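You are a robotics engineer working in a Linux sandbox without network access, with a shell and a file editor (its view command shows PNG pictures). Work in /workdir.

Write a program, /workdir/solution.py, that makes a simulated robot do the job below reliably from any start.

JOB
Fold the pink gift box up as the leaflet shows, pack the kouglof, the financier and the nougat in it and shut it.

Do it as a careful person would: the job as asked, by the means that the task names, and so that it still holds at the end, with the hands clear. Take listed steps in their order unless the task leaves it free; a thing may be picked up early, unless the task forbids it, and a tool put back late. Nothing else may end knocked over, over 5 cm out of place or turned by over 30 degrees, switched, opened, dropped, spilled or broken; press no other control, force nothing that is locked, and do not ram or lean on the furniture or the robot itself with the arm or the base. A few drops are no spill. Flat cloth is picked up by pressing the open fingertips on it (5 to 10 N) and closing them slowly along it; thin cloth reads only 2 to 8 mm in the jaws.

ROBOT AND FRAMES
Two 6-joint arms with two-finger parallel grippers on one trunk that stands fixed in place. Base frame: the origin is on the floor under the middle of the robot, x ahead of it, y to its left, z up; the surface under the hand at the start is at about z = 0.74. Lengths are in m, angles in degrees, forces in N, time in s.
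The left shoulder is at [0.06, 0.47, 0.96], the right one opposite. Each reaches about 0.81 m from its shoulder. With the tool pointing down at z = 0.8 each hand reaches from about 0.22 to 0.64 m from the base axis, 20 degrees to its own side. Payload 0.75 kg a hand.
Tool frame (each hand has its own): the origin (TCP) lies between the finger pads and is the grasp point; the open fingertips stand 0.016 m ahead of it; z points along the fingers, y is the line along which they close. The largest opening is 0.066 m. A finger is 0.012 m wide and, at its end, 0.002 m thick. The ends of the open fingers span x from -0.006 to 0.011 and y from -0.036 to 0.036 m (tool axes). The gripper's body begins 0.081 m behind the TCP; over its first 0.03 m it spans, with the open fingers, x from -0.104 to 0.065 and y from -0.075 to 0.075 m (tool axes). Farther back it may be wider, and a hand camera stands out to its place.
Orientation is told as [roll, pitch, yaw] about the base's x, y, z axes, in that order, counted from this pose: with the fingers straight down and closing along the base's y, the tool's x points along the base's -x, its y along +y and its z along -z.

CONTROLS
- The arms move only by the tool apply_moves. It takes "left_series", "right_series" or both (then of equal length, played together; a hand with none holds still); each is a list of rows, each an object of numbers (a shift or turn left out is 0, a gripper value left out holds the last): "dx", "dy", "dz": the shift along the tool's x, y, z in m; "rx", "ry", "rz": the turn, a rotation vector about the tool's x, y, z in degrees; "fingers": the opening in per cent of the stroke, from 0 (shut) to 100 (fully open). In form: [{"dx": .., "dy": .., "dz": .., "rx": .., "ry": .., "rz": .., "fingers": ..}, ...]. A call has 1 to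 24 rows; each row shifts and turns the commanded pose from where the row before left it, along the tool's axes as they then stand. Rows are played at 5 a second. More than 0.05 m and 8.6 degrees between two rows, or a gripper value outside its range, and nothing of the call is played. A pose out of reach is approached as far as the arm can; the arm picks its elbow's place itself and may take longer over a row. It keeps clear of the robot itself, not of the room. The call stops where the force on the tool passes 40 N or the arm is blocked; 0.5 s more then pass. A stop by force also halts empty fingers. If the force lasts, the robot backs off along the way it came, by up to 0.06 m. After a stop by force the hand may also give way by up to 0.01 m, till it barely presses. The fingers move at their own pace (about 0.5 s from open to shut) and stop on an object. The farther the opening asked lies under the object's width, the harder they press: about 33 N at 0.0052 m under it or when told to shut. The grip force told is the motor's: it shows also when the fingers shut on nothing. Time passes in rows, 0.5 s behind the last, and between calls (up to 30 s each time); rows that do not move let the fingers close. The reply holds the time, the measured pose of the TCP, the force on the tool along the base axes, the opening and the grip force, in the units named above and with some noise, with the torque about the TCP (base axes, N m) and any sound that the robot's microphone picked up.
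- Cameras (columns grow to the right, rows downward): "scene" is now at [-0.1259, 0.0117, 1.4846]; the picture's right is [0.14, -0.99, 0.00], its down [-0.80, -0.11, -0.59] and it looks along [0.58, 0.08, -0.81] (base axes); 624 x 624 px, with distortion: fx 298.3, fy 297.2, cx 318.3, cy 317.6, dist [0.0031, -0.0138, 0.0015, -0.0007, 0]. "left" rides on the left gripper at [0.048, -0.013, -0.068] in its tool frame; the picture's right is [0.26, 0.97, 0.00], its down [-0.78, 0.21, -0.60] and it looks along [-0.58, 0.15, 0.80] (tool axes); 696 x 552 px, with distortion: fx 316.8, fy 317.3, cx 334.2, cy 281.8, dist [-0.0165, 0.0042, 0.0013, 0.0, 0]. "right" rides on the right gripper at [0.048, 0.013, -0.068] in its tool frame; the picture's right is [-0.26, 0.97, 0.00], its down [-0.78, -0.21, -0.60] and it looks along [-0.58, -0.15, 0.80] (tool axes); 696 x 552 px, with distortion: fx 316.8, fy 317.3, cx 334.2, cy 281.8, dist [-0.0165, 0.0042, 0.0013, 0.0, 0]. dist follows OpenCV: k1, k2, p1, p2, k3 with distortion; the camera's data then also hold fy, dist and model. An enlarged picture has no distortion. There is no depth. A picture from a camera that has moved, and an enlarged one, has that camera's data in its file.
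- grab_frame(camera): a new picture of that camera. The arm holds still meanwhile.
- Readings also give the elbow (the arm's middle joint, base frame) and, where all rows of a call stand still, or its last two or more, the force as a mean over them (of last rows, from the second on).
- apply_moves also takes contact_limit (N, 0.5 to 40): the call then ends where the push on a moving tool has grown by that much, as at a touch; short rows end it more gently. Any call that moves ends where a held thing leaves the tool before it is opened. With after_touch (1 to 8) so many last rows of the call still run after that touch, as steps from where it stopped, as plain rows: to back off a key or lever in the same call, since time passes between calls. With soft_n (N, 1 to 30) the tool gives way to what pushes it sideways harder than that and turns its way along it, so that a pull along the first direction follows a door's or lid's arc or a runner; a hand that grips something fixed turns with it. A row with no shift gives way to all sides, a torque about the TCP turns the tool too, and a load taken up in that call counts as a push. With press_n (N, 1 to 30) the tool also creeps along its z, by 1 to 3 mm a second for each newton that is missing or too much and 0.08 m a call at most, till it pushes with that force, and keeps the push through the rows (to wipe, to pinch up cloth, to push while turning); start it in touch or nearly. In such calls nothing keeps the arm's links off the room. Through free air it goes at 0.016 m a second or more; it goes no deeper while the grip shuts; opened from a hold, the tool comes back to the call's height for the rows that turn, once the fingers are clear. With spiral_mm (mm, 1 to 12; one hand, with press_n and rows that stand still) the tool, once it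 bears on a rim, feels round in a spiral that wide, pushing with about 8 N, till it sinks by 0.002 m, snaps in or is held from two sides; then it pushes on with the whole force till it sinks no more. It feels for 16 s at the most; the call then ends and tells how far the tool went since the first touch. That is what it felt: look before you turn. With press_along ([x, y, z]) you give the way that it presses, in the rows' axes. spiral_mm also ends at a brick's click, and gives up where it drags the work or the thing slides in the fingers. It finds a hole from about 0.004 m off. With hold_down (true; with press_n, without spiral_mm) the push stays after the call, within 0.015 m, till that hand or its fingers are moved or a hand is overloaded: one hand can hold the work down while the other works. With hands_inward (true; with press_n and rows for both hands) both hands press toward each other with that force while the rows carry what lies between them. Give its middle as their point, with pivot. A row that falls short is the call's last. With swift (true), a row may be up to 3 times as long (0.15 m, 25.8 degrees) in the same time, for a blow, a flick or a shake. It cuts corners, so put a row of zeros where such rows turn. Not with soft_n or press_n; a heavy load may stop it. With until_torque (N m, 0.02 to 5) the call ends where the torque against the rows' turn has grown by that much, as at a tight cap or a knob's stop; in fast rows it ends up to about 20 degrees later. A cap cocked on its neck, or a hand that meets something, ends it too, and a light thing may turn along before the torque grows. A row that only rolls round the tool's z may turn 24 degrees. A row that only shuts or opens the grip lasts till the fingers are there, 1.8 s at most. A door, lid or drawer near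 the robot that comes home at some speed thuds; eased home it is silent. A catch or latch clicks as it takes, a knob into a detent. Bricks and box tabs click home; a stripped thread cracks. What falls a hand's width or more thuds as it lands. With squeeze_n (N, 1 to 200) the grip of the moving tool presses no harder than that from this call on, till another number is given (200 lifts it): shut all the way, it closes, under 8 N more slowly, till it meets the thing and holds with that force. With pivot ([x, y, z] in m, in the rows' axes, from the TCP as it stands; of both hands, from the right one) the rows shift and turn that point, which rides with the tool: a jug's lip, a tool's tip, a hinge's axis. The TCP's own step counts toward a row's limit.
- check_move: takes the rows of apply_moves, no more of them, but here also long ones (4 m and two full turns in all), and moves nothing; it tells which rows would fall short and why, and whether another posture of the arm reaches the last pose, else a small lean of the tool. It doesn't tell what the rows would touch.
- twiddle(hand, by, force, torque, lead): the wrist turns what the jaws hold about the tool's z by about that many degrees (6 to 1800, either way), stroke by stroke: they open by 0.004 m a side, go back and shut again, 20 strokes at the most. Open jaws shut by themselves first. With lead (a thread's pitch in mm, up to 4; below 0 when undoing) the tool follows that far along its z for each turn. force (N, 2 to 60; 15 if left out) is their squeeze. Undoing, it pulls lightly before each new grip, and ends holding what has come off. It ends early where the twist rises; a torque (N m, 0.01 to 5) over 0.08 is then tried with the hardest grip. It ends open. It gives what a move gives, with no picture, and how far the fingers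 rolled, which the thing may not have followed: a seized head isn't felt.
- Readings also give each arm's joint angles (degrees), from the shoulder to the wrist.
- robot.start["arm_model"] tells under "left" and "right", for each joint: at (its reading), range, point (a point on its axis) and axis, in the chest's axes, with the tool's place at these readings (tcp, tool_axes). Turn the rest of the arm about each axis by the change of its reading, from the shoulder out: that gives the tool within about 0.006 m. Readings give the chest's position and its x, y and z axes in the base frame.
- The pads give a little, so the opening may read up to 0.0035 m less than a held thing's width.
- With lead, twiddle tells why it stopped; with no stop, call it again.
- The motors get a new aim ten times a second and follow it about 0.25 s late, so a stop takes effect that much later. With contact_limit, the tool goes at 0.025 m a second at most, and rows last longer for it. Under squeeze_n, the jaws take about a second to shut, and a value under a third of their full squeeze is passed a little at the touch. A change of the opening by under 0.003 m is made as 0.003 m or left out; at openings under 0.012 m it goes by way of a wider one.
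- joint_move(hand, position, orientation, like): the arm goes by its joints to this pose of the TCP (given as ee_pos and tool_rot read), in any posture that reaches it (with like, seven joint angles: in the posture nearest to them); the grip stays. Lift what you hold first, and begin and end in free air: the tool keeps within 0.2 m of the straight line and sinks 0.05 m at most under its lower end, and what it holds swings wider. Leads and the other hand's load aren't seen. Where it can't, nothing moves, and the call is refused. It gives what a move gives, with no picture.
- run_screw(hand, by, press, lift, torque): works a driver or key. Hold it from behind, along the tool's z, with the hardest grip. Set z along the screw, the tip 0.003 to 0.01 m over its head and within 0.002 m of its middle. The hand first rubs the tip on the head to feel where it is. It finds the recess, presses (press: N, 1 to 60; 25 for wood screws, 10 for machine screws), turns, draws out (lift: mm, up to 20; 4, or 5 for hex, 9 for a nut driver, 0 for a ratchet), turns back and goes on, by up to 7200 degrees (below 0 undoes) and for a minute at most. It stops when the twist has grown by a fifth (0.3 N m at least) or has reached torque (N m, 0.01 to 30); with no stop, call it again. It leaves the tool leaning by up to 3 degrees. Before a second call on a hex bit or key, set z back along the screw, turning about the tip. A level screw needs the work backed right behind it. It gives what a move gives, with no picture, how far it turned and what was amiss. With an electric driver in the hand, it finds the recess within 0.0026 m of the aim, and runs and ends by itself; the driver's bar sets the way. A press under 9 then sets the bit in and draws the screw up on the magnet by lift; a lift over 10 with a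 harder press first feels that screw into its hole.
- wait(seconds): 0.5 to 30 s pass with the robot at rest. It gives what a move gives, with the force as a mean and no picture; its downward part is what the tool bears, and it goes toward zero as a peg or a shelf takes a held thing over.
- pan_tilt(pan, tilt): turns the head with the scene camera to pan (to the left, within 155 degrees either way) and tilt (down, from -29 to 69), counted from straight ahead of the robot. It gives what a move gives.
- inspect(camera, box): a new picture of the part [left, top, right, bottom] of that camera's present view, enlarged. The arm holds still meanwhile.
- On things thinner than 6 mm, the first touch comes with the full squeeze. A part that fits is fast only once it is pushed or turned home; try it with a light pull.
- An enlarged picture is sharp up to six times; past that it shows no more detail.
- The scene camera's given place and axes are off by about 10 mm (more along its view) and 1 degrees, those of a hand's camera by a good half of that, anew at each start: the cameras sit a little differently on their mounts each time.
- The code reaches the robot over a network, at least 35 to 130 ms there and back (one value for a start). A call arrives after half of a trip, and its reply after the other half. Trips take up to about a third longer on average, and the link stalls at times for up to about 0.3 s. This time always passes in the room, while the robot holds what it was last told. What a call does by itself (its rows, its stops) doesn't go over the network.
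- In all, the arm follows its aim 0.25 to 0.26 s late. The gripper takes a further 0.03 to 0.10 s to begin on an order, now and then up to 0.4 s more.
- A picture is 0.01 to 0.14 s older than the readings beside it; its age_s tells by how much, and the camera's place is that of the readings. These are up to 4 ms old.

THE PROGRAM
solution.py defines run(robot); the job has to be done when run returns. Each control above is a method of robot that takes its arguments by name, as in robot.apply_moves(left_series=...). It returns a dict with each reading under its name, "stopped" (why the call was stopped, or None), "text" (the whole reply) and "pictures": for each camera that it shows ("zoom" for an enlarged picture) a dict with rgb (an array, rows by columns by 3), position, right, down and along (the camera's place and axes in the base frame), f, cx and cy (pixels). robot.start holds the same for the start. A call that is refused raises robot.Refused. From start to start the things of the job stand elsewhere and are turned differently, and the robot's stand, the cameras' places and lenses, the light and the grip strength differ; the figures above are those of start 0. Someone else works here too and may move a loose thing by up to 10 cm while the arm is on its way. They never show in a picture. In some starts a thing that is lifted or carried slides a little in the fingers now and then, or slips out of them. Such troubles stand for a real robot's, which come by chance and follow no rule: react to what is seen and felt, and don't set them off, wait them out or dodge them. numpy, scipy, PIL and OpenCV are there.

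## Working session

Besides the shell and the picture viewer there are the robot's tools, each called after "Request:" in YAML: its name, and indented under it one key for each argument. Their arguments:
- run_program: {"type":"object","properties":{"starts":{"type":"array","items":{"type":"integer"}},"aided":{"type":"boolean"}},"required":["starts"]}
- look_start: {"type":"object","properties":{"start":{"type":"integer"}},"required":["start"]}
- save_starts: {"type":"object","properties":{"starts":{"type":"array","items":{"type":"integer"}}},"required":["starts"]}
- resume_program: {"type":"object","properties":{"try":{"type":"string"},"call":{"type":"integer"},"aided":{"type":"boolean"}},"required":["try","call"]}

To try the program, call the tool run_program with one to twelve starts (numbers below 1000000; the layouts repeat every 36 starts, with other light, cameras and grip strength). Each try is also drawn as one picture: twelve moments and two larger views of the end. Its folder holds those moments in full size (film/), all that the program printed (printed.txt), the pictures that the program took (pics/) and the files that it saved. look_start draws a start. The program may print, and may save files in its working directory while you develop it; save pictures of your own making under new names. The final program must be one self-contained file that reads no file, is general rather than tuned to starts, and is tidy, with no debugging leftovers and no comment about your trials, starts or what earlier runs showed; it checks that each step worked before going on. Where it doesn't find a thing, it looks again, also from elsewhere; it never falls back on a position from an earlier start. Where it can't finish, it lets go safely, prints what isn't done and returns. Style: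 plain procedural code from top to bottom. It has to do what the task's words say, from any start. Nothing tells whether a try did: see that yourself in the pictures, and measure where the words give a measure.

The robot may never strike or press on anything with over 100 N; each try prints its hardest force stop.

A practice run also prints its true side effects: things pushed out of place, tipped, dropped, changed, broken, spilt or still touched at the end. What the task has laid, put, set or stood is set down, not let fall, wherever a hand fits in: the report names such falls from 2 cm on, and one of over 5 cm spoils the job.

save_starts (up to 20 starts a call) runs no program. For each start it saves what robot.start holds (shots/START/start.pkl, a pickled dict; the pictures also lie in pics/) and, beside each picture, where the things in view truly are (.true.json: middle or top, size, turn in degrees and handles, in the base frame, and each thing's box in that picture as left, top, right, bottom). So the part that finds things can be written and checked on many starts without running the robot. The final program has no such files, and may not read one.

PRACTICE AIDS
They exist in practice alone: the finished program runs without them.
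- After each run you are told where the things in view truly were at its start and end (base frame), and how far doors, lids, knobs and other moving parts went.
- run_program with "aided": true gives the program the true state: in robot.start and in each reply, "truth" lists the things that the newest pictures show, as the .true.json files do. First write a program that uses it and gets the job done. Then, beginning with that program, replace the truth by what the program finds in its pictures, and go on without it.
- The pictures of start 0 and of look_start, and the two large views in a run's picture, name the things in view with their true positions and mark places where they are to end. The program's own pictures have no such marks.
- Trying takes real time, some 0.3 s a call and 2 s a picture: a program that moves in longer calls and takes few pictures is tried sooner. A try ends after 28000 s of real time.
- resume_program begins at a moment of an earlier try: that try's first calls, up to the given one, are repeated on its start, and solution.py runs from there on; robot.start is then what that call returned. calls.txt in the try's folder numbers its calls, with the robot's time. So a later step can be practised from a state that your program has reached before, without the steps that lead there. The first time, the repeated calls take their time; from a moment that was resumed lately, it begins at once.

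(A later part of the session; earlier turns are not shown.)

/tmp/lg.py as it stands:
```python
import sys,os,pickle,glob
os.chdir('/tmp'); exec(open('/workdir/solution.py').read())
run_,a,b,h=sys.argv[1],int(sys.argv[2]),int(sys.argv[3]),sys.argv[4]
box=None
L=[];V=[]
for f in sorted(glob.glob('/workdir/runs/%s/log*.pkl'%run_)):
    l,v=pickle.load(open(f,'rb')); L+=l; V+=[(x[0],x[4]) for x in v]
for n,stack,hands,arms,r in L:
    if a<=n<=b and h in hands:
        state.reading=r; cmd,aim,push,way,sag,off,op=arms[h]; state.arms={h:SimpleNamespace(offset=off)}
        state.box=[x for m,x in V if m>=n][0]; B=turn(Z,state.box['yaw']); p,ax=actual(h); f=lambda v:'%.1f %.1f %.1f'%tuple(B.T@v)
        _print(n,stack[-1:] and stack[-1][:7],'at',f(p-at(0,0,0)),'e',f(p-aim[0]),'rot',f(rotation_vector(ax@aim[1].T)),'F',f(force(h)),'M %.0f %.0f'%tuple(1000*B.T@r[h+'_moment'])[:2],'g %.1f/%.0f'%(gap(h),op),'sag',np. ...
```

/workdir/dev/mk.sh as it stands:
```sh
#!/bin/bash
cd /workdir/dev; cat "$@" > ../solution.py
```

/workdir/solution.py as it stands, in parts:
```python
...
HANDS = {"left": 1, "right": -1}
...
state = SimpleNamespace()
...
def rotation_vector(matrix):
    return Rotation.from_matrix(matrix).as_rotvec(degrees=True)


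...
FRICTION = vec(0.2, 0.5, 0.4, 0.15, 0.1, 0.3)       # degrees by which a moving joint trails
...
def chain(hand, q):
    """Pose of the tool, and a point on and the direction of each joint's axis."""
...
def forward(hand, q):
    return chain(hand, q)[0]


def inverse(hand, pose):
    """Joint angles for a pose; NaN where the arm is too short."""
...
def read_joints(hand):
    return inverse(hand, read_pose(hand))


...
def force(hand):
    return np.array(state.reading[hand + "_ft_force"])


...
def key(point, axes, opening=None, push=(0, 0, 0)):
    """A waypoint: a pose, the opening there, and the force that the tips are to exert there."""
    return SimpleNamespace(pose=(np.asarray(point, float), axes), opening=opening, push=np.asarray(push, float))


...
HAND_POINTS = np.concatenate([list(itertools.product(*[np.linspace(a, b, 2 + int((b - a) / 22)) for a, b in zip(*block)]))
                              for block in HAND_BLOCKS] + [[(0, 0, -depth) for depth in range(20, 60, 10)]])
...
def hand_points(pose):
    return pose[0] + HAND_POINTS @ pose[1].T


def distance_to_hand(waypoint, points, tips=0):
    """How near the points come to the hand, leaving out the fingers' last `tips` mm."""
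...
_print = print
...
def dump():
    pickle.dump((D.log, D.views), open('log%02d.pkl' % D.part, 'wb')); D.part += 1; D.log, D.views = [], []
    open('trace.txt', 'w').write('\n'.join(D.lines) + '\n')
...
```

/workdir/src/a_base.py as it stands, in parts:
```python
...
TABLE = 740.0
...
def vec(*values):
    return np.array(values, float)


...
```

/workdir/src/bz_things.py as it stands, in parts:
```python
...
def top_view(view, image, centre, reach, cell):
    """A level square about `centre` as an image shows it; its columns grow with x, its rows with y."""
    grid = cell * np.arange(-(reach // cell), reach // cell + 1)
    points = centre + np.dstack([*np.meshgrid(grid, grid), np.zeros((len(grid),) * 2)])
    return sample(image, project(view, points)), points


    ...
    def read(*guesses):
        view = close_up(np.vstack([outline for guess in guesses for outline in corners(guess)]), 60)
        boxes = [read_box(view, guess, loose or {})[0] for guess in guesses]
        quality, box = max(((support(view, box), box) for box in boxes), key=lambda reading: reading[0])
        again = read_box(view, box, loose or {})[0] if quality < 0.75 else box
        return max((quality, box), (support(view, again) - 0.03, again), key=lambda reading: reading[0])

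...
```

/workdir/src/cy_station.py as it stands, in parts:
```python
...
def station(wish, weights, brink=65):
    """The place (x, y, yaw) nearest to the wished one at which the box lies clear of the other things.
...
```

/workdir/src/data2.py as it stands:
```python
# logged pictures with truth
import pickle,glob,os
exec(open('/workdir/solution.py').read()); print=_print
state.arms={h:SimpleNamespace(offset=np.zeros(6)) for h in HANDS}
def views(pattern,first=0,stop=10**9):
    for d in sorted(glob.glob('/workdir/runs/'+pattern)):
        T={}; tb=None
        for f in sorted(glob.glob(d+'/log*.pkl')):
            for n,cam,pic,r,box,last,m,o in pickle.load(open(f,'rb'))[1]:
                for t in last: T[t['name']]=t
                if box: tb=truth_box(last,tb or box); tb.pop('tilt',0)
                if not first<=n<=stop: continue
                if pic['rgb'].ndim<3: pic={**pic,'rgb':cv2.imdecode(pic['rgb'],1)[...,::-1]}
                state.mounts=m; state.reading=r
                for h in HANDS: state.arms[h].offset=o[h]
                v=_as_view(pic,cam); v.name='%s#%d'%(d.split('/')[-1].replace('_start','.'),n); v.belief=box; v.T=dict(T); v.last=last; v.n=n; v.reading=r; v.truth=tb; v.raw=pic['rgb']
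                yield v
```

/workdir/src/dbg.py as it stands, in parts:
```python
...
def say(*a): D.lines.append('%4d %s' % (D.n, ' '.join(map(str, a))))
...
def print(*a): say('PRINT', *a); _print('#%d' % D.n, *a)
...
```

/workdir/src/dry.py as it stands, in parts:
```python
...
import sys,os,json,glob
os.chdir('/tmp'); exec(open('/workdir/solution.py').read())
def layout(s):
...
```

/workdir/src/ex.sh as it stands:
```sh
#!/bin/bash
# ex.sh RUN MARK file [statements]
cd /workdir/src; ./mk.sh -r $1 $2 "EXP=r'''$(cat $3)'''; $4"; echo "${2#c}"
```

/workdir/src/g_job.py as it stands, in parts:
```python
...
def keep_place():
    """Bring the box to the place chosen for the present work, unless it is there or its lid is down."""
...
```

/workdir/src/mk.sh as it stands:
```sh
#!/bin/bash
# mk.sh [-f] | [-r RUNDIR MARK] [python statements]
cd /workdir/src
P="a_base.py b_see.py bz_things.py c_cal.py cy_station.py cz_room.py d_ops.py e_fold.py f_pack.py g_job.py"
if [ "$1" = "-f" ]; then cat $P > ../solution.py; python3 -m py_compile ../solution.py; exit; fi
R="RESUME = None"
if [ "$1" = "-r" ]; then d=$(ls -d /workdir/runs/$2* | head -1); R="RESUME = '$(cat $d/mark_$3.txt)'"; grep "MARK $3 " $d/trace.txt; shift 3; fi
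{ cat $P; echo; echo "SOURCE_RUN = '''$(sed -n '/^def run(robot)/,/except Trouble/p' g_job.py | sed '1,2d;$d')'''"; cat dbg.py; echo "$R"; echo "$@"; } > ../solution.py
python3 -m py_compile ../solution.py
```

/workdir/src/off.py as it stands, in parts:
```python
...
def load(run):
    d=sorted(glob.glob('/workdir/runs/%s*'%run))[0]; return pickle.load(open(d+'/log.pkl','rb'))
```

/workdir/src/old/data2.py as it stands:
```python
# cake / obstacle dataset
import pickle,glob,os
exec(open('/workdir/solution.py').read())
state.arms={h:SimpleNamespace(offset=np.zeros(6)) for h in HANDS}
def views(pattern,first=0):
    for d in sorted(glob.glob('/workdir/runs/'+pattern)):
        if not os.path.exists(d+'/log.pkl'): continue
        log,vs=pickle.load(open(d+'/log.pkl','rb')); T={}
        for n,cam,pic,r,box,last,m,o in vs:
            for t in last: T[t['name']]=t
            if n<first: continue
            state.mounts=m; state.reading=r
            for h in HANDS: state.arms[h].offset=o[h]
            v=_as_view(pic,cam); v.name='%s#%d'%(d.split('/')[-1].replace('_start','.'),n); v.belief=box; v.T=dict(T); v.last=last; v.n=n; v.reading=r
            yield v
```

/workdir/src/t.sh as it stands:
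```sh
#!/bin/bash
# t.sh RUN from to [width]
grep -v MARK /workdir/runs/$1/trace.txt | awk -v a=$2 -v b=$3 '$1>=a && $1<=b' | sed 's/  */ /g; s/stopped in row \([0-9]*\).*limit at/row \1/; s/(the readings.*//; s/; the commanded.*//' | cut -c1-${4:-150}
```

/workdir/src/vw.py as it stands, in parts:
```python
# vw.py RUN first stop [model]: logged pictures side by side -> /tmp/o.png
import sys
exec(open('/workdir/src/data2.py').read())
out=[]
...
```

```bash
cd /workdir/src; cat lay.py; ls ../shots | tr '\n' ' '; cat > /tmp/ov.py <<'E'
exec(open('/workdir/src/data2.py').read())
out=[]
for s in (3,5,8,10,13,16):
    vs=[v for v in views('080_start%d'%s,3,45) if v.camera=='scene' and v.raw.shape[0]==624 and v.focal[0]<400]
    v=vs[-1]
    im,pts=top_view(v,v.raw,vec(400,60,TABLE),420,1.75)
    im=np.ascontiguousarray(im.transpose(1,0,2)[::-1,::-1])
    for x in (200,250,300):
        r=int(240-(x-400)/1.75); cv2.line(im,(0,r),(480,r),(0,255,255),1)
    c=int(240+60/1.75); cv2.line(im,(c,0),(c,480),(0,255,255),1)
    cv2.putText(im,str(s),(5,20),0,0.7,(255,255,0),2); out.append(im[:480,:480])
cv2.imwrite('/tmp/o.png',np.vstack([np.hstack(out[:3]),np.hstack(out[3:])])[...,::-1])
E
python3 /tmp/ov.py
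```

```text
import json,glob,pickle
exec(open('/workdir/src/chk.py').read())
LAY={}
for s in range(20):
    T={}
    for f in glob.glob('/workdir/shots/%d/pics/*.true.json'%s):
        for t in json.load(open(f))['things']: T[t['name']]=t
    b=T['pink gift box']; f=T['financier']; c=np.array(f['centre'][:2])*1000
    k,n=[np.array(T[x]['centre'][:2])*1000 for x in('kouglof','nougat')]; a=unit(k-n); w=vec(-a[1],a[0])
    LAY[s]=dict(box=(b['centre'][0]*1000,b['centre'][1]*1000,b['yaw']),dish=np.array([c+i*130*a+j*55*w for i,j in((1,1),(1,-1),(-1,-1),(-1,1))]),cakes=[k,c,n],yaw=f['yaw'])
def clear(box,dish):
    P=np.concatenate([np.linspace(p,q,30) for p,q in zip(dish,np.roll(dish,-1,0))]); P=np.c_[P,np.full(len(P),TABLE+1.5)]; pl=placements(box)
    return min(to_panel(P,box,n,pl) for n in PANELS if abs(pl[n][0][2,2])>.9)
if __name__=='__main__':
  for s,L in LAY.items():
    r=[]
    for x,yaw in((385,-90),(340,-90),(385,-105),(325,-64)):
        b={**flat_box(x,0,yaw),'back':0 if yaw==-64 else 90}
        y=300
        while y>0 and clear({**b,'y':y},L['dish'])>15: y-=10
        r.append(y+10)
    print(s,np.round(L['box']),'dish',np.round(L['cakes'][1]),'%4.0f'%L['yaw'],'min y',r,'cake dist',[round(np.linalg.norm(c-(60,-470))) for c in L['cakes']])
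0 1 10 11 12 13 14 15 16 17 18 19 2 3 4 5 6 7 8 9 
```

View /tmp/o.png

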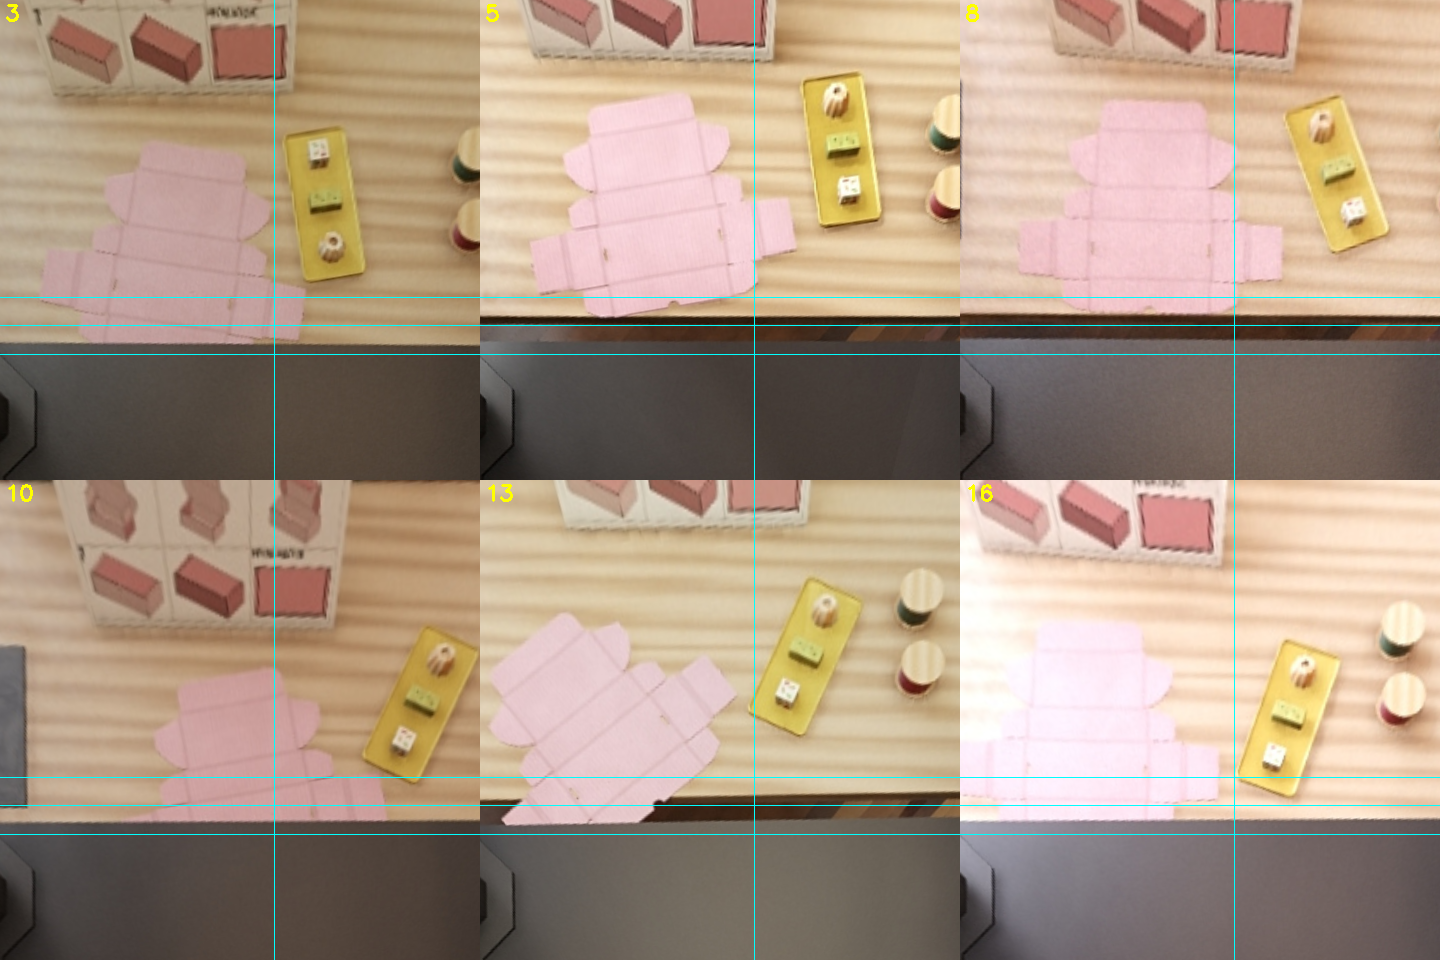

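```bash
cd /workdir/src; sed -i 's/np.round(sag,1))/*["%.1f"%s for s in sag])/' /tmp/lg.py; python3 /tmp/lg.py 080_start13 488 501 right; python3 /tmp/lg.py 080_start13 470 501 left | tail -3; echo; ./t.sh 080_start8 140 330 150 | grep -v "look (.*) | q 0.[89].* $" | head -60
```

```text
489 crease_ at 143.9 -140.0 130.0 e -62.9 -126.4 74.7 rot 75.4 -17.6 118.7 F -3.3 1.8 -1.3 M 24 -44 g 0.0/0 sag 0.1 -0.4 0.5 -0.0 -0.3 -0.2
490 crease_ at 204.9 -9.1 58.2 e -1.9 4.5 2.9 rot -1.2 0.8 0.0 F 0.0 0.9 1.0 M -47 27 g 0.0/0 sag 0.1 -0.4 0.5 -0.0 -0.3 -0.2
491 crease_ at 171.7 -1.4 22.1 e -0.7 5.3 2.4 rot -1.2 0.7 -0.3 F 5.1 -2.2 3.5 M -18 -58 g 0.0/0 sag 0.1 -0.4 0.5 -0.0 -0.3 -0.2
492 crease_ at 173.0 -8.2 16.7 e 0.6 -1.5 -3.0 rot -0.3 -0.4 0.0 F -1.7 2.4 -2.0 M -10 1 g 0.0/0 sag -0.7 0.0 -0.9 -2.3 1.0 2.7
493 crease_ at 172.0 -9.0 18.3 e -0.4 -2.3 -1.4 rot -0.2 -0.1 0.2 F -1.4 1.3 -2.1 M -25 -37 g 0.0/0 sag -0.6 0.3 -0.8 -2.7 0.8 3.1
494 crease_ at 171.2 -5.1 21.1 e -1.2 1.6 1.5 rot 0.1 0.3 -0.0 F 0.2 -0.9 -2.2 M -41 -5 g 0.0/0 sag -0.5 0.4 -0.7 -2.7 0.9 3.2
495 crease_ at 106.3 -6.1 74.1 e -4.6 0.5 7.9 rot 0.4 1.0 0.5 F 3.5 -1.9 0.3 M -9 11 g 0.0/0 sag -0.5 0.4 -0.7 -2.7 0.9 3.2
496 crease_ at 101.8 -6.1 73.0 e -9.1 0.5 6.8 rot 0.5 1.1 0.4 F 3.7 -2.7 5.3 M 8 59 g 0.0/0 sag -0.8 -0.5 -0.2 -1.0 1.6 1.0
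497 crease_ at 99.8 -6.2 72.5 e -11.2 0.5 6.2 rot 0.2 0.5 0.0 F 5.0 -3.8 8.9 M -59 89 g 0.0/0 sag -1.1 -1.2 0.4 1.6 1.9 -1.9
498 crease_ at 97.1 -6.2 70.4 e -13.8 0.5 4.2 rot 0.2 0.4 -0.1 F 5.6 -3.8 11.8 M -47 97 g 0.0/0 sag -1.2 -1.9 0.6 2.1 2.1 -2.4
499 crease_ at 75.0 -35.6 55.0 e -29.3 -28.9 -9.6 rot 0.1 1.3 2.4 F -3.9 -6.1 21.5 M -43 208 g 0.0/0 sag -1.2 -1.9 0.6 2.1 2.1 -2.4
500 crease_ at 79.9 -35.3 56.1 e -24.3 -28.6 -8.5 rot -0.2 0.6 3.3 F -18.8 -3.0 15.3 M -18 386 g 0.0/0 sag 2.5 -0.8 -1.5 2.5 1.9 -1.2
501 crease_ at 94.8 -20.9 58.3 e -9.4 -14.2 -6.3 rot -0.5 0.5 1.1 F 1.6 -0.1 2.9 M -21 -7 g 0.0/0 sag 5.9 0.1 -3.0 3.0 2.2 -1.3
473 [] at -72.3 -19.2 91.7 e -0.4 -2.3 0.7 rot -0.0 0.1 -0.4 F 0.7 0.7 1.4 M -18 13 g 0.0/0 sag 0.1 0.0 0.2 -1.1 -0.6 1.0
475 [] at -64.8 -10.1 12.1 e 0.2 -0.4 0.5 rot 0.1 0.1 0.0 F -2.1 -1.7 0.7 M -45 37 g 0.0/0 sag 0.1 0.0 0.2 -1.1 -0.6 1.0
476 [] at -69.3 -12.8 3.4 e -4.2 -3.1 -0.2 rot -0.4 1.0 0.3 F -2.6 -3.0 26.4 M -144 113 g 0.0/0 sag 0.1 0.0 0.2 -1.1 -0.6 1.0

 145 pressed r[153 -3 3 e 3 -3 -1 F 0 1 24 g0]
 151 pressed l[-36 -6 4 e -6 -1 0 F -4 -2 26 g0] r[153 -3 3 e 3 -3 -1 F -0 1 23 g0]
 164 tip_up left right inner
 189 peak (372 171 -102) back 79 lbe -19 ri 34 l[182 -35 20 e -7 -7 11 F 7 1 16 g52]
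 192 look (375 182 -101) ri 16 | q 0.83 
 192 slide [ 380. 160. -107.]
 201 pressed r[159 2 3 e 9 2 -1 F 1 -1 22 g0]
 210 pressed l[-85 -4 5 e -0 -4 0 F -4 -3 23 g0] r[159 2 3 e 9 2 -1 F 1 0 21 g0]
 221 tip_up left left inner
 248 look (362 162 -105) li 12 | q 0.95 
 248 tip_up left front
 270 peak (356 161 -108) front 38 l[-98 -73 23 e -3 -2 5 F 0 -7 22 g54]
 273 look (357 160 -108) front 17 | q 0.92 
 282 pressed r[148 12 3 e 13 7 -0 F 1 -5 31 g0]
 283 fold_front
 293 peak (402 140 -123) front 57 l[18 -4 27 e -17 -5 -10 F -1 -3 1 g41] r[150 24 4 e 15 18 -0 F -1 -0 30 g0]
 298 look (402 140 -123) front 30 | q 0.84 lfe -14!0 rfe -14!0
 298 slide [ 380. 160. -107.]
 303 look (400 139 -123) | q 0.86 lfe -12!0 rfe -14!0
 305 look (400 139 -123) | q 0.83 rfe -13!0
 310 pressed r[154 4 3 e 4 5 -1 F -0 -0 22 g0]
 316 pressed l[-85 -4 5 e -0 -4 1 F -3 -1 19 g0] r[154 4 3 e 4 5 -1 F -1 0 18 g0]
 317 look (400 139 -123) | q 0.80 rfe -13!0
 319 look (384 157 -110) | q 0.88 rfe -13!0
 329 look (383 155 -111) | q 0.92 rfe -12!0
```

```bash
cd /workdir/src; cat > /tmp/fr.py <<'E'
import sys,os,pickle,glob
os.chdir('/tmp'); exec(open('/workdir/solution.py').read())
R=[]
for d in sorted(glob.glob('/workdir/runs/0[78][01]_*')):
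    L=[]
    for f in sorted(glob.glob(d+'/log*.pkl')):
        L+=pickle.load(open(f,'rb'))[0]
    prev={}
    for n,stack,hands,arms,r in L:
        for h in hands:
            state.reading=r; cmd,aim,push,way,sag,off,op=arms[h]
            qc=inverse(h,cmd); qr=read_joints(h); qa=inverse(h,aim)-off
            final=np.abs(qa-sag+way*FRICTION-qc).max()<0.02
            if h in prev and not r['stopped']:
                R.append(dict(run=d[-11:],n=n,h=h,qc=qc,qr=qr,way=way,sag=sag,free=final and not push.any(),z=aim[0][2]-TABLE,pc=prev[h][0],pr=prev[h][1],stack=stack[-1:] ,F=r[h+'_ft_force'],t=r['clock']))
            prev[h]=qc,qr
pickle.dump(R,open('/tmp/R.pkl','wb'))
import matplotlib; matplotlib.use('Agg'); import matplotlib.pyplot as plt
fig,ax=plt.subplots(4,6,figsize=(18,11))
for i,(run,h) in enumerate((('080_start10','left'),('080_start10','right'),('080_start13','right'),('/080_start8','right'))):
    S=[x for x in R if x['run'].endswith(run[-10:]) and x['h']==h and x['free'] and x['z']>8]
    for j in range(6):
        g=[]
        for x in S:
            (p,a),piv,lines=chain(h,x['qr']); g.append(np.cross(lines[j],(p-a[:,2]*140 if j else p)-piv[j])[2] if j not in(0,5) else x['qr'][j])
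        ax[i,j].scatter(g,[x['qr'][j]-x['qc'][j] for x in S],c=[x['way'][j] for x in S],cmap='coolwarm',s=12); ax[i,j].set_title('%s %s j%d'%(run[-7:],h,j+1),fontsize=9); ax[i,j].grid()
plt.tight_layout(); plt.savefig('/tmp/o.png',dpi=80)
E
python3 /tmp/fr.py
```

```text
Traceback (most recent call last):
  File "/tmp/fr.py", line 18, in <module>
    import matplotlib; matplotlib.use('Agg'); import matplotlib.pyplot as plt
    ^^^^^^^^^^^^^^^^^
ModuleNotFoundError: No module named 'matplotlib'
```

View /tmp/o.png

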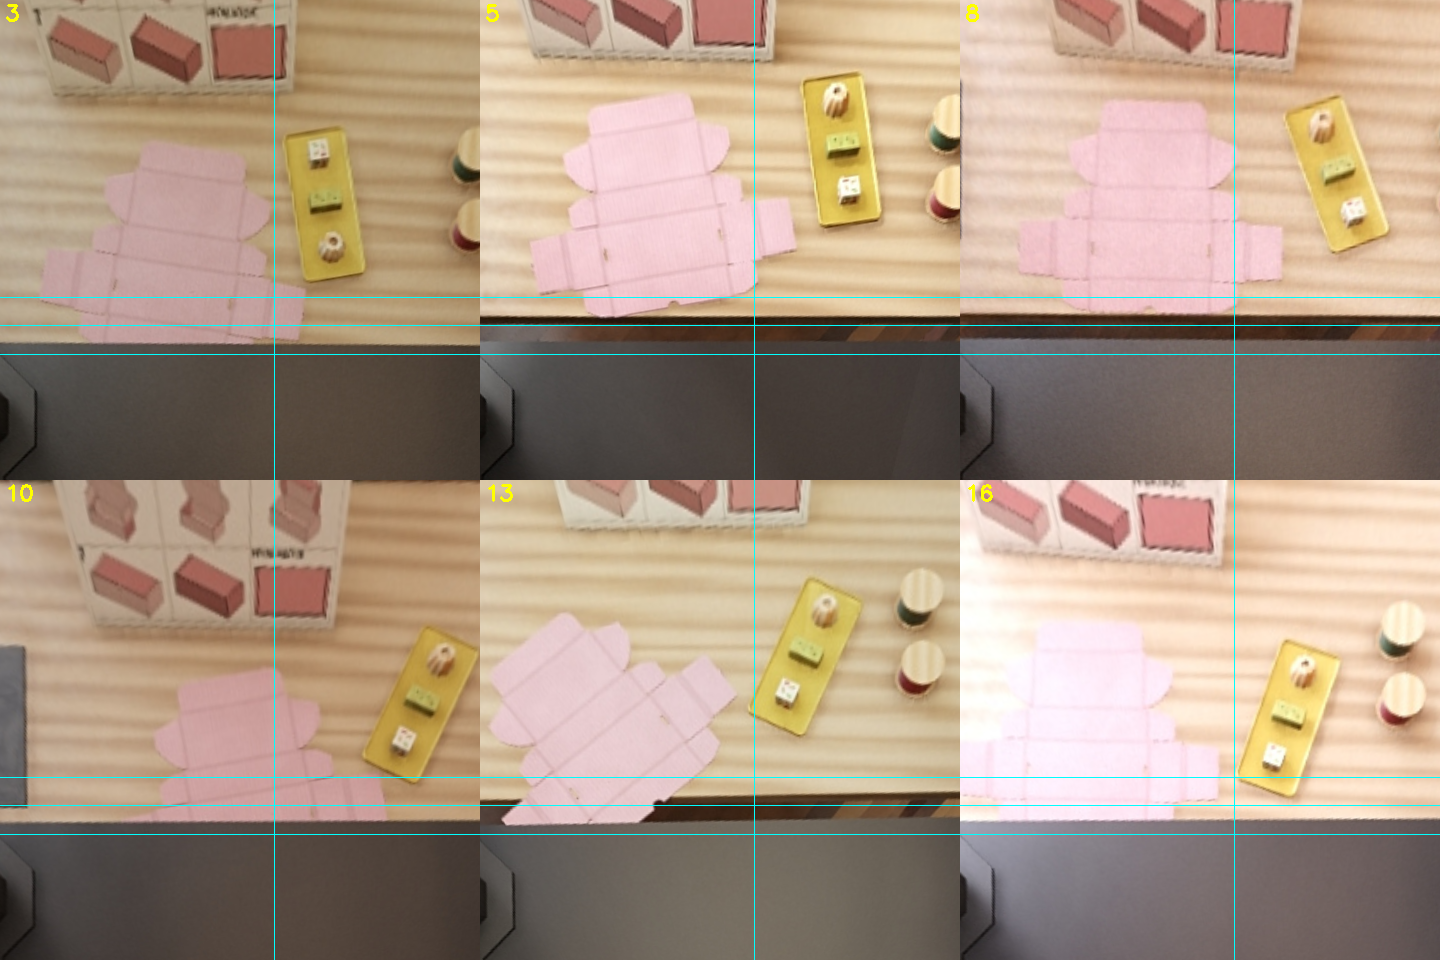

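```bash
cd /workdir/src; python3 - <<'E'
s=open('/tmp/fr.py').read()
s=s[:s.index('import matplotlib')]+'''
im=np.full((4*220,6*220,3),255,'u1')
for i,(run,h) in enumerate((('080_start10','left'),('080_start10','right'),('080_start13','right'),('/080_start8','right'))):
    S=[x for x in R if x['run'].endswith(run[-10:]) and x['h']==h and x['free'] and x['z']>8]
    for j in range(6):
        g=[]
        for x in S:
            (p,a),piv,lines=chain(h,x['qr']); g.append(np.cross(lines[j],(p-a[:,2]*140 if j else p)-piv[j])[2] if j not in(0,5) else x['qr'][j])
        g=np.array(g); g=(g-g.min())/np.ptp(g)
        for y in (-1,0,1): cv2.line(im,(j*220+5,i*220+110-y*60),(j*220+215,i*220+110-y*60),(200,200,200),1)
        for x,gg in zip(S,g):
            w=x['way'][j]; cv2.circle(im,(int(j*220+10+200*gg),int(i*220+110-60*np.clip(x['qr'][j]-x['qc'][j],-1.75,1.75))),2,(int(127-127*w),0 if abs(w)>.9 else 200,int(127+127*w)),-1)
cv2.imwrite('/tmp/o.png',im)
'''
open('/tmp/fr.py','w').write(s)
E
python3 /tmp/fr.py
```

```text
(no output)
```

View /tmp/o.png

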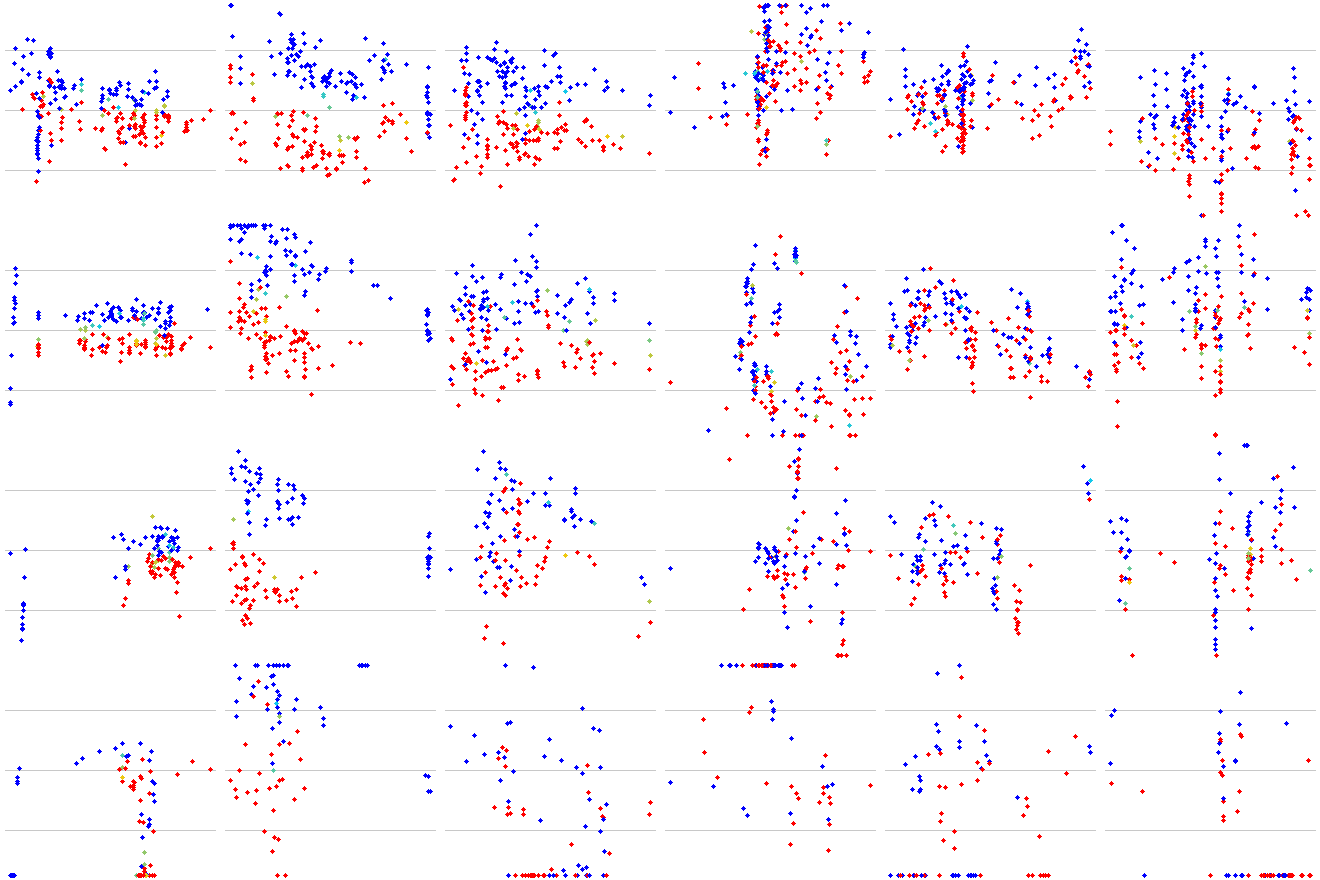

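```bash
cd /workdir/src; cat > /tmp/fr2.py <<'E'
import sys,os,pickle,glob
os.chdir('/tmp'); exec(open('/workdir/solution.py').read())
R=pickle.load(open('/tmp/R.pkl','rb'))
for run in sorted({x['run'] for x in R}):
  for h in HANDS:
    o=[]
    for x in R:
        if x['run']==run and x['h']==h and x['free']:
            pc=forward(h,x['qc']); pr=forward(h,x['qr'])
            if abs(pc[0][1])>410 and x['z']>230 and abs(pc[0][0]-270)<25:
                e=np.r_[pr[0]-pc[0],rotation_vector(pr[1]@pc[1].T)]
                if not o or np.abs((e-o[-1][1])*(1,1,1,5,5,5)).max()>5: o.append((x['n'],e))
    if '080' in run: _print(run,h[0],' | '.join('%d: %.0f %.0f %.0f r %.1f %.1f %.1f'%(n,*e) for n,e in o[:6]))
E
python3 /tmp/fr2.py; grep -h STOP ../runs/080_start8/trace.txt | cut -c1-200; head -c 1500 ../runs/080_start8/calls.txt
```

```text
/080_start3 l 22: 2 -1 -2 r -0.8 0.0 0.1 | 173: -3 -3 -7 r -0.5 1.3 -0.2
/080_start3 r 44: 2 4 -2 r 1.0 -0.1 -0.1
/080_start5 l 23: 2 -2 -1 r -1.1 0.5 0.7 | 47: -4 -2 -4 r -1.1 0.3 -0.7 | 67: 2 -2 -7 r -1.2 0.5 0.3 | 182: 3 -1 -2 r -1.2 -0.1 -0.8
/080_start5 r 45: 2 2 0 r 0.8 -0.3 -0.2
/080_start8 l 23: 1 -1 -1 r -0.8 0.1 0.9 | 138: 1 -5 1 r -1.1 0.3 -0.7 | 162: -20 -12 -3 r -2.6 -4.0 5.9 | 220: -23 -31 20 r -0.6 -5.3 6.5
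/080_start8 r 47: 0 4 -1 r 1.0 -0.2 -0.2 | 163: 122 13 -13 r 2.7 2.9 17.7 | 218: 134 13 -14 r 3.0 2.6 16.5 | 353: 157 17 -20 r 3.1 2.7 16.6
080_start10 l 22: 1 -2 -1 r -1.6 -0.1 0.1 | 66: -3 -2 -6 r -1.2 1.0 0.3 | 145: 1 -5 -0 r -1.3 0.0 -0.7 | 283: 0 -2 2 r -1.2 -0.4 0.3 | 478: -4 -4 -4 r -1.6 0.6 0.1 | 714: 4 -0 1 r 0.3 -0.3 -0.6
080_start10 r 44: -4 1 -5 r 0.0 0.6 -0.4 | 67: 1 3 1 r 0.4 -0.4 0.1 | 650: -1 1 -2 r 1.5 0.0 0.8
080_start13 l 22: 3 -3 -1 r -0.7 -0.5 0.3 | 82: -2 -2 -7 r -0.7 0.6 0.2 | 146: 0 -3 1 r -0.8 -0.2 -1.1 | 193: 1 -2 2 r -0.4 -0.5 0.3 | 274: 0 -3 1 r -0.8 -0.5 -0.9 | 422: -3 -2 -5 r -0.3 0.2 -0.0
080_start13 r 59: 1 3 -1 r 1.3 -0.4 -0.2
080_start16 l 24: 1 1 0 r -0.4 0.0 1.0 | 40: -5 -2 -6 r -0.4 0.9 -0.1 | 165: 1 -3 1 r -0.5 0.1 -0.7 | 299: -2 -1 -5 r -0.5 1.1 0.3 | 310: 3 -3 -1 r -0.3 -0.1 -0.7
080_start16 r 61: 1 4 -1 r 1.4 -0.3 -0.3 | 414: 1 2 1 r 0.9 -0.2 0.8
1 2.6 s apply_moves
2 3.8 s pan_tilt
3 3.9 s grab_frame
4 4.3 s inspect
5 10.0 s apply_moves
6 12.4 s apply_moves
7 12.5 s grab_frame
8 15.5 s apply_moves
9 15.6 s grab_frame
10 18.8 s apply_moves
11 18.9 s grab_frame
12 24.5 s apply_moves
13 25.7 s apply_moves
14 25.8 s grab_frame
15 30.2 s apply_moves
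16 30.3 s grab_frame
17 33.6 s apply_moves
18 33.8 s grab_frame
19 37.1 s apply_moves
20 37.2 s grab_frame
21 40.6 s apply_moves
22 40.7 s grab_frame
23 45.5 s apply_moves
24 45.6 s grab_frame
25 47.4 s grab_frame
26 47.6 s grab_frame
27 48.0 s inspect
28 53.8 s apply_moves
29 56.2 s apply_moves
30 56.3 s grab_frame
31 59.1 s apply_moves
32 59.2 s grab_frame
33 62.6 s apply_moves
34 62.7 s grab_frame
35 68.3 s apply_moves
36 69.5 s apply_moves
37 69.6 s grab_frame
38 71.8 s apply_moves
39 71.9 s grab_frame
40 77.4 s apply_moves
41 78.2 s apply_moves
42 78.3 s grab_frame
43 81.2 s apply_moves
44 81.2 s grab_frame
45 84.6 s apply_moves
46 84.7 s grab_frame
47 88.3 s apply_moves
48 88.4 s grab_frame
49 93.5 s apply_moves
50 93.6 s inspect
51 97.6 s apply_moves
52 97.7 s inspect
53 99.2 s apply_moves
54 100.2 s apply_moves
55 101.2 s apply_moves
56 102.2 s apply_moves
57 103.6 s apply_moves
58 106.7 s apply_moves
59 108.1 s apply_moves
60 109.1 s apply_moves
61 110.1 s apply_moves
62 111.2 s apply_moves
63 112.6 s apply_moves
64 112.7 s inspect
65 118.2 s apply_moves
66 119.2 s apply_moves
67 119.3 s inspect
68 120.8 s apply_moves
69 122.0 s apply_moves
70 123.5 s apply_moves
71 1
```

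```bash
cd /workdir/src; ./t.sh 080_start8 138 166; python3 /tmp/lg.py 080_start8 151 163 right | cut -c1-100;  python3 /tmp/lg.py 080_start8 151 163 left | cut -c1-100; sed -n 151,163p ../runs/080_start8/calls.txt | tr '\n' ';'; python3 - <<'E'
import pickle,glob
for f in sorted(glob.glob('/workdir/runs/080_start8/log*.pkl')):
    for n,stack,hands,arms,r in pickle.load(open(f,'rb'))[0]:
        if n==153: print(list(r))
        if 152<=n<=163: print(n,hands,r['left_joint angles'],r['right_joint angles'])
E
```

```text
 145 pressed r[153 -3 3 e 3 -3 -1 F 0 1 24 g0]
 151 pressed l[-36 -6 4 e -6 -1 0 F -4 -2 26 g0] r[153 -3 3 e 3 -3 -1 F -0 1 23 g0]
 164 tip_up left right inner
153 slide at 159.7 8.6 2.5 e 6.5 10.6 -1.2 rot -0.5 -2.0 6.6 F -2.1 7.0 20.7 M 50 214 g 0.0/0 sag -0
154 slide at 158.8 7.9 2.7 e 5.7 9.9 -1.0 rot -0.9 -2.4 6.6 F 17.0 -2.7 24.1 M -7 -12 g 0.0/0 sag -0
156 slide at 159.9 7.9 2.6 e 3.6 14.1 -1.1 rot -0.8 -0.8 13.6 F -0.0 7.3 16.6 M 98 124 g 0.0/0 sag -
158 slide at 142.0 -38.6 19.1 e -9.9 -19.6 1.4 rot -2.5 0.6 16.4 F 0.3 -1.2 -1.6 M 22 54 g 0.0/0 sag
159 slide at 161.2 -45.6 97.2 e -8.5 -13.3 3.5 rot -2.3 0.9 16.8 F -4.7 1.4 -1.3 M 12 53 g 0.0/0 sag
163 slide at 564.6 108.6 231.2 e -33.3 114.5 -13.8 rot -2.9 2.0 17.6 F -1.5 3.5 0.0 M 2 -10 g 65.8/6
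151 slide at -36.4 -6.3 4.2 e -6.4 -1.3 0.1 rot -0.1 0.9 0.5 F -4.3 -1.9 26.4 M -242 26 g 0.0/0 sag 
153 slide at -35.8 -11.1 4.4 e 0.3 -4.9 0.3 rot -0.3 0.3 0.5 F -4.6 -14.6 24.2 M -252 38 g 0.0/0 sag
154 slide at -36.2 -10.9 4.5 e -0.1 -4.7 0.4 rot -0.4 0.3 0.2 F 1.8 2.2 21.0 M 57 -118 g 0.0/0 sag 0
156 slide at -36.8 -5.6 4.5 e 2.5 -12.0 0.4 rot -0.1 0.1 5.0 F 1.6 -12.4 21.3 M -279 -12 g 0.0/0 sag
160 slide at -48.9 33.6 26.8 e -8.7 13.7 8.7 rot 3.1 -0.3 6.8 F -0.4 -0.5 -2.0 M 21 -7 g 0.0/0 sag 0
161 slide at -63.3 23.6 105.8 e -8.3 11.7 9.9 rot 3.8 -0.9 7.3 F 1.5 2.1 -1.4 M -2 -51 g 0.0/0 sag 0
162 slide at -241.1 -165.7 238.6 e 9.9 -22.1 -6.4 rot 4.2 -1.0 7.3 F 0.5 1.7 0.5 M 3 -20 g 65.8/66 s
151 265.6 s apply_moves;152 265.7 s inspect;153 271.3 s apply_moves;154 272.5 s apply_moves;155 272.6 s inspect;156 273.8 s apply_moves;157 273.9 s inspect;158 275.4 s apply_moves;159 276.6 s apply_moves;160 278.0 s apply_moves;161 279.2 s apply_moves;162 281.8 s apply_moves;163 287.0 s apply_moves;['stopped', 'clock', 'left_ee_pos', 'left_tool_rot', 'left_ft_force', 'left_moment', 'left_finger_gap', 'left_finger_force', 'left_joint angles', 'left_elbow', 'right_ee_pos', 'right_tool_rot', 'right_ft_force', 'right_moment', 'right_finger_gap', 'right_finger_force', 'right_joint angles', 'right_elbow', "left joints allow a turn about the tool's z of", "right joints allow a turn about the tool's z of", 'chest position', 'chest axes', 'head pan, tilt']
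153 ['right', 'left'] [37.6, 28.8, 0.0, 115.0, 14.4, 25.1, 7.8] [59.3, 43.5, 0.0, 85.6, -0.4, 35.3, -108.5]
154 ['right', 'left'] [37.5, 28.8, 0.0, 114.9, 14.9, 25.3, 6.9] [59.3, 43.8, 0.0, 84.8, 0.0, 36.3, -108.7]
156 ['right', 'left'] [36.6, 29.5, 0.0, 113.5, 17.1, 26.5, -0.1] [59.5, 43.1, 0.0, 86.8, -1.0, 33.6, -105.5]
158 ['right'] [36.4, 29.6, 0.0, 113.3, 17.2, 26.4, -0.3] [62.5, 41.4, 0.0, 86.3, 2.3, 35.2, -107.4]
159 ['right'] [36.4, 29.6, 0.0, 113.3, 17.2, 26.4, -0.3] [62.6, 29.7, 0.0, 90.8, 2.1, 42.2, -107.5]
160 ['left'] [34.5, 27.3, 0.0, 111.6, 14.1, 27.3, 2.1] [62.6, 29.5, 0.0, 91.0, 2.4, 42.2, -107.8]
161 ['left'] [33.0, 14.5, 0.0, 113.5, 11.3, 37.3, 4.7] [62.6, 29.5, 0.0, 91.0, 2.4, 42.2, -107.8]
162 ['left'] [13.4, -33.4, 0.0, 132.8, 0.2, 77.7, 18.9] [62.6, 29.5, 0.0, 91.1, 2.4, 42.2, -107.8]
163 ['right'] [13.3, -33.6, 0.0, 133.1, 0.1, 77.8, 19.0] [7.5, -1.0, 0.0, 105.7, 2.2, 80.4, -9.8]
```

```bash
cd /workdir/src; ls ../runs/080_start8/mark_* | xargs -n1 basename | tr '\n' ' '; cat > /tmp/e1.py <<'E'
_c2=call
def call(name, **a):
    if name=='apply_moves' and len(a)==2 and 'left_series' in a and 'right_series' in a:
        say(state.robot.check_move(**a)['text'][:700])
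        say([np.round([r['rx'],r['ry'],r['rz']],1).tolist() for r in a['right_series'][-4:]])
    r=_c2(name,**a)
    if name=='apply_moves' and len(a)==2 and 'left_series' in a: say('|'.join(l for l in r['text'].split('\n') if not re.match(r'left|right|chest|head|clock',l))[:900])
    return r
state.station = station(vec(380, 160, -107), (4, 1, 4))
keep_place()
E
./ex.sh 080_start8 s3 /tmp/e1.py "QUIET=5000"
```

```text
mark_c110.txt mark_c124.txt mark_c135.txt mark_c164.txt mark_c192.txt mark_c2.txt mark_c221.txt mark_c248.txt mark_c25.txt mark_c283.txt mark_c298.txt mark_c335.txt mark_c350.txt mark_c389.txt mark_c404.txt mark_c48.txt mark_c83.txt mark_end.txt mark_s1.txt mark_s2.txt mark_s3.txt  135 MARK s3 call 135 clock 235.2 real 322
s3
```

Request:
resume_program:
  try: "080_start8"
  call: 135
  aided: true

```text
start 8: the program ran to its end; ended at 290 s after 36 calls; force stops 0; side effects: none; picture: runs/081_start8/film.png
truly, at the start (base frame, m): pink gift box middle [0.377, 0.146, 0.741], turned -91.0 degrees; kouglof middle [0.586, -0.151, 0.755], turned 110.0 degrees; pink gift box inside top [0.381, 0.146, 0.743], turned -91.0 degrees; financier middle [0.51, -0.178, 0.753], turned 110.0 degrees; nougat middle [0.435, -0.205, 0.754], turned 110.0 degrees; pink gift box front wall middle [0.297, 0.148, 0.741], turned to 0.0 degrees (shut 90.0, open 0.0); pink gift box right front ear middle [0.295, 0.021, 0.741], turned to -0.0 degrees (shut 90.0, open 0.0); pink gift box back wall middle [0.458, 0.145, 0.741], turned to -0.0 degrees (shut 90.0, open 0.0); pink gift box left front ear middle [0.3, 0.275, 0.741], turned to -0.0 degrees (shut 90.0, open 0.0); pink gift box right outer wall middle [0.374, 0.009, 0.741],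 turned to -0.0 degrees (shut 90.0, open 0.0); pink gift box right inner wall middle [0.373, -0.055, 0.741], turned to 0.0 degrees (shut 90.0, open 0.0); pink gift box left outer wall middle [0.38, 0.284, 0.741], turned to -0.0 degrees (shut 90.0, open 0.0); pink gift box right wall top middle [0.374, -0.023, 0.741], turned to -0.0 degrees (shut 90.0, open 0.0); pink gift box right back ear middle [0.454, 0.018, 0.741], turned to 0.0 degrees (shut 90.0, open 0.0); pink gift box left wall top middle [0.38, 0.316, 0.741], turned to -0.0 degrees (shut 90.0, open 0.0); pink gift box left back ear middle [0.458, 0.272, 0.741], turned to 0.0 degrees (shut 90.0, open 0.0)
truly, at the end (base frame, m): pink gift box middle [0.374, 0.158, 0.741], turned -101.0 degrees; kouglof middle [0.586, -0.151, 0.755], turned 110.0 degrees; pink gift box inside top [0.377, 0.158, 0.743], turned -101.0 degrees; financier middle [0.51, -0.178, 0.753], turned 110.0 degrees; nougat middle [0.435, -0.205, 0.754], turned 110.0 degrees; twine spool middle [0.465, -0.39, 0.757], turned 180.0 degrees; pink gift box left front ear middle [0.319, 0.298, 0.742], turned to 0.0 degrees (shut 90.0, open 0.0); twine spool middle [0.585, -0.39, 0.757], turned 180.0 degrees; pink gift box left inner wall middle [0.41, 0.356, 0.742], turned to -0.0 degrees (shut 90.0, open 0.0); pink gift box left wall top middle [0.405, 0.325, 0.742], turned to -0.0 degrees (shut 90.0, open 0.0); pink gift box left outer wall middle [0.399, 0.294, 0.742], turned to 0.0 degrees (shut 90.0, open 0.0); pink gift box left lid wing middle [0.484, 0.258, 0.84], turned to 0.1 degrees (shut 90.0, open 0.0); pink gift box left back ear middle [0.459, 0.271, 0.767], turned to -18.8 degrees (shut 90.0, open 0.0); pink gift box front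 wall middle [0.295, 0.173, 0.742], turned to 0.0 degrees (shut 90.0, open 0.0); gold cake dish middle [0.51, -0.178, 0.744], turned 110.0 degrees; pink gift box lid middle [0.462, 0.142, 0.84], turned to -24.0 degrees (shut 90.0, open 0.0)
truly, parts that move: pink gift box front wall turns from 90 (shut) to 0 (open) degrees: 0 at the start, 0 to 0 on the way, 0 at the end; pink gift box right front ear turns from 90 (shut) to 0 (open) degrees: -0 at the start, -0 to -0 on the way, 0 at the end; pink gift box back wall turns from 90 (shut) to 0 (open) degrees: -0 at the start, -0 to 149.4 on the way, 79.5 at the end; pink gift box left front ear turns from 90 (shut) to 0 (open) degrees: -0 at the start, -0 to -0 on the way, 0 at the end; pink gift box right outer wall turns from 90 (shut) to 0 (open) degrees: -0 at the start, -0 to -0 on the way, 0 at the end; pink gift box right inner wall turns from 90 (shut) to 0 (open) degrees: 0 at the start, 0 to 0 on the way, -0 at the end; pink gift box left outer wall turns from 90 (shut) to 0 (open) degrees: -0 at the start, -0 to 0.1 on the way, 0 at the end; pink gift box right wall top turns from 90 (shut) to 0 (open) degrees: -0 at the start, -0 to 0.4 on the way, 0.4 at the end
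slide [ 380.  160. -107.]
    pressed r[153 -5 3 e 3 -5 -1 F 1 -1 22 g0]
    pressed l[-37 -5 4 e -7 -0 -0 F -4 2 24 g0] r[153 -5 3 e 3 -5 -1 F 0 0 21 g0]
every row is in reach
[[-0.1, 0.7, 1.6], [-0.0, 0.7, 1.6], [-0.0, 0.7, 1.6], [0.0, 0.7, 1.6]]

every row is in reach
[[0.0, 0.0, 0.0], [2.4, 1.4, 2.1]]

right hand would fall short: row 2, 3, 4 (row 2: the arm would meet the robot's body; short by 0.003 m and 1.0 degrees; another posture of the arm reaches the last pose)
[[-0.4, 0.9, 2.2], [0.1, 0.8, 2.2], [0.0, -0.0, -0.0], [-1.8, 1.5, 2.8]]
```

```bash
cd /workdir/src; cat > /tmp/pl.py <<'E'
import sys,os,pickle,glob
os.chdir('/tmp'); exec(open('/workdir/solution.py').read())
for d in sorted(glob.glob('/workdir/runs/08[01]_*')):
    L=[]
    for f in sorted(glob.glob(d+'/log*.pkl')):
        L+=pickle.load(open(f,'rb'))[0]
    o=[]
    for n,stack,hands,arms,r in L:
        for h in hands:
            b=hand_points(arms[h][0]); m=np.maximum(b[:,0]-170,b[:,2]-833); 
            oth=distance_to_hand(key(*arms[h][0],arms[h][6]),hand_points(arms['left' if h=='right' else 'right'][0]))
            if m.min()<25 or oth<15: o.append('%d%s %s p%.0f o%.0f'%(n,h[0],(stack or [''])[-1][:5],m.min(),oth))
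            if d.endswith('81_start8') and len(hands)==2 and h=='right': _print(n,np.round(arms[h][0][0]),np.round(arms[h][1][0]),np.round(b[m.argmin()]),np.round(HAND_POINTS[m.argmin()]),np.round(arms[h][0][1],2).tolist())
    _print(d[-11:],', '.join(o[:14]))
E
python3 /tmp/pl.py
```

```text
080_start10 49r slide p18 o40, 50r slide p13 o40, 51r slide p16 o40, 52r slide p18 o40, 53r slide p10 o40, 55l slide p24 o40, 56l slide p20 o40, 57l slide p14 o40, 156l slide p10 o40, 157l slide p10 o40, 158l slide p14 o40, 159l slide p3 o40, 160l slide p4 o40, 161l slide p3 o40
080_start13 12l calib p20 o40, 155l slide p18 o40, 156l slide p17 o40, 157l slide p22 o40, 158l slide p21 o40, 159l slide p2 o40, 160l slide p8 o40, 197l tip_u p16 o40, 198l tip_u p21 o40, 199l tip_u p21 o40, 200l tip_u p18 o40, 201l tip_u p10 o40, 202l tip_u p9 o40, 203l tip_u p13 o40
080_start16 49r calib p-3 o40, 182r slide p22 o40
/080_start3 7l calib p24 o40, 16l calib p24 o40, 49r slide p22 o40, 50r slide p14 o40, 231l slide p25 o40
/080_start5 
/080_start8 151l slide p24 o40, 153r slide p-3 o40, 154r slide p22 o40, 156r slide p13 o40, 168l tip_u p6 o40, 169l tip_u p4 o40, 170l tip_u p0 o40, 171l tip_u p-7 o40, 172l tip_u p-7 o40, 173l tip_u p-3 o40, 174l tip_u p-3 o40, 175l tip_u p-3 o40, 176l tip_u p-3 o40, 177l tip_u p-2 o40
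157 [292. -18. 710.] [331.  14. 744.] [167. -24. 827.] [-108.   21. -132.] [[0.95, -0.29, 0.13], [-0.3, -0.94, 0.14], [0.08, -0.18, -0.98]]
158 [324. -17. 720.] [331.  14. 744.] [192. -26. 852.] [-108.   21. -151.] [[0.94, -0.31, 0.16], [-0.34, -0.92, 0.18], [0.1, -0.22, -0.97]]
160 [316. -30. 709.] [326.  12. 744.] [183. -11. 839.] [-108.   21. -151.] [[0.86, -0.46, 0.2], [-0.49, -0.87, 0.11], [0.12, -0.19, -0.97]]
/081_start8 153l slide p23 o40, 154l slide p25 o40, 155l slide p24 o40, 157r slide p-3 o40, 158r slide p22 o40, 160r slide p13 o40
```

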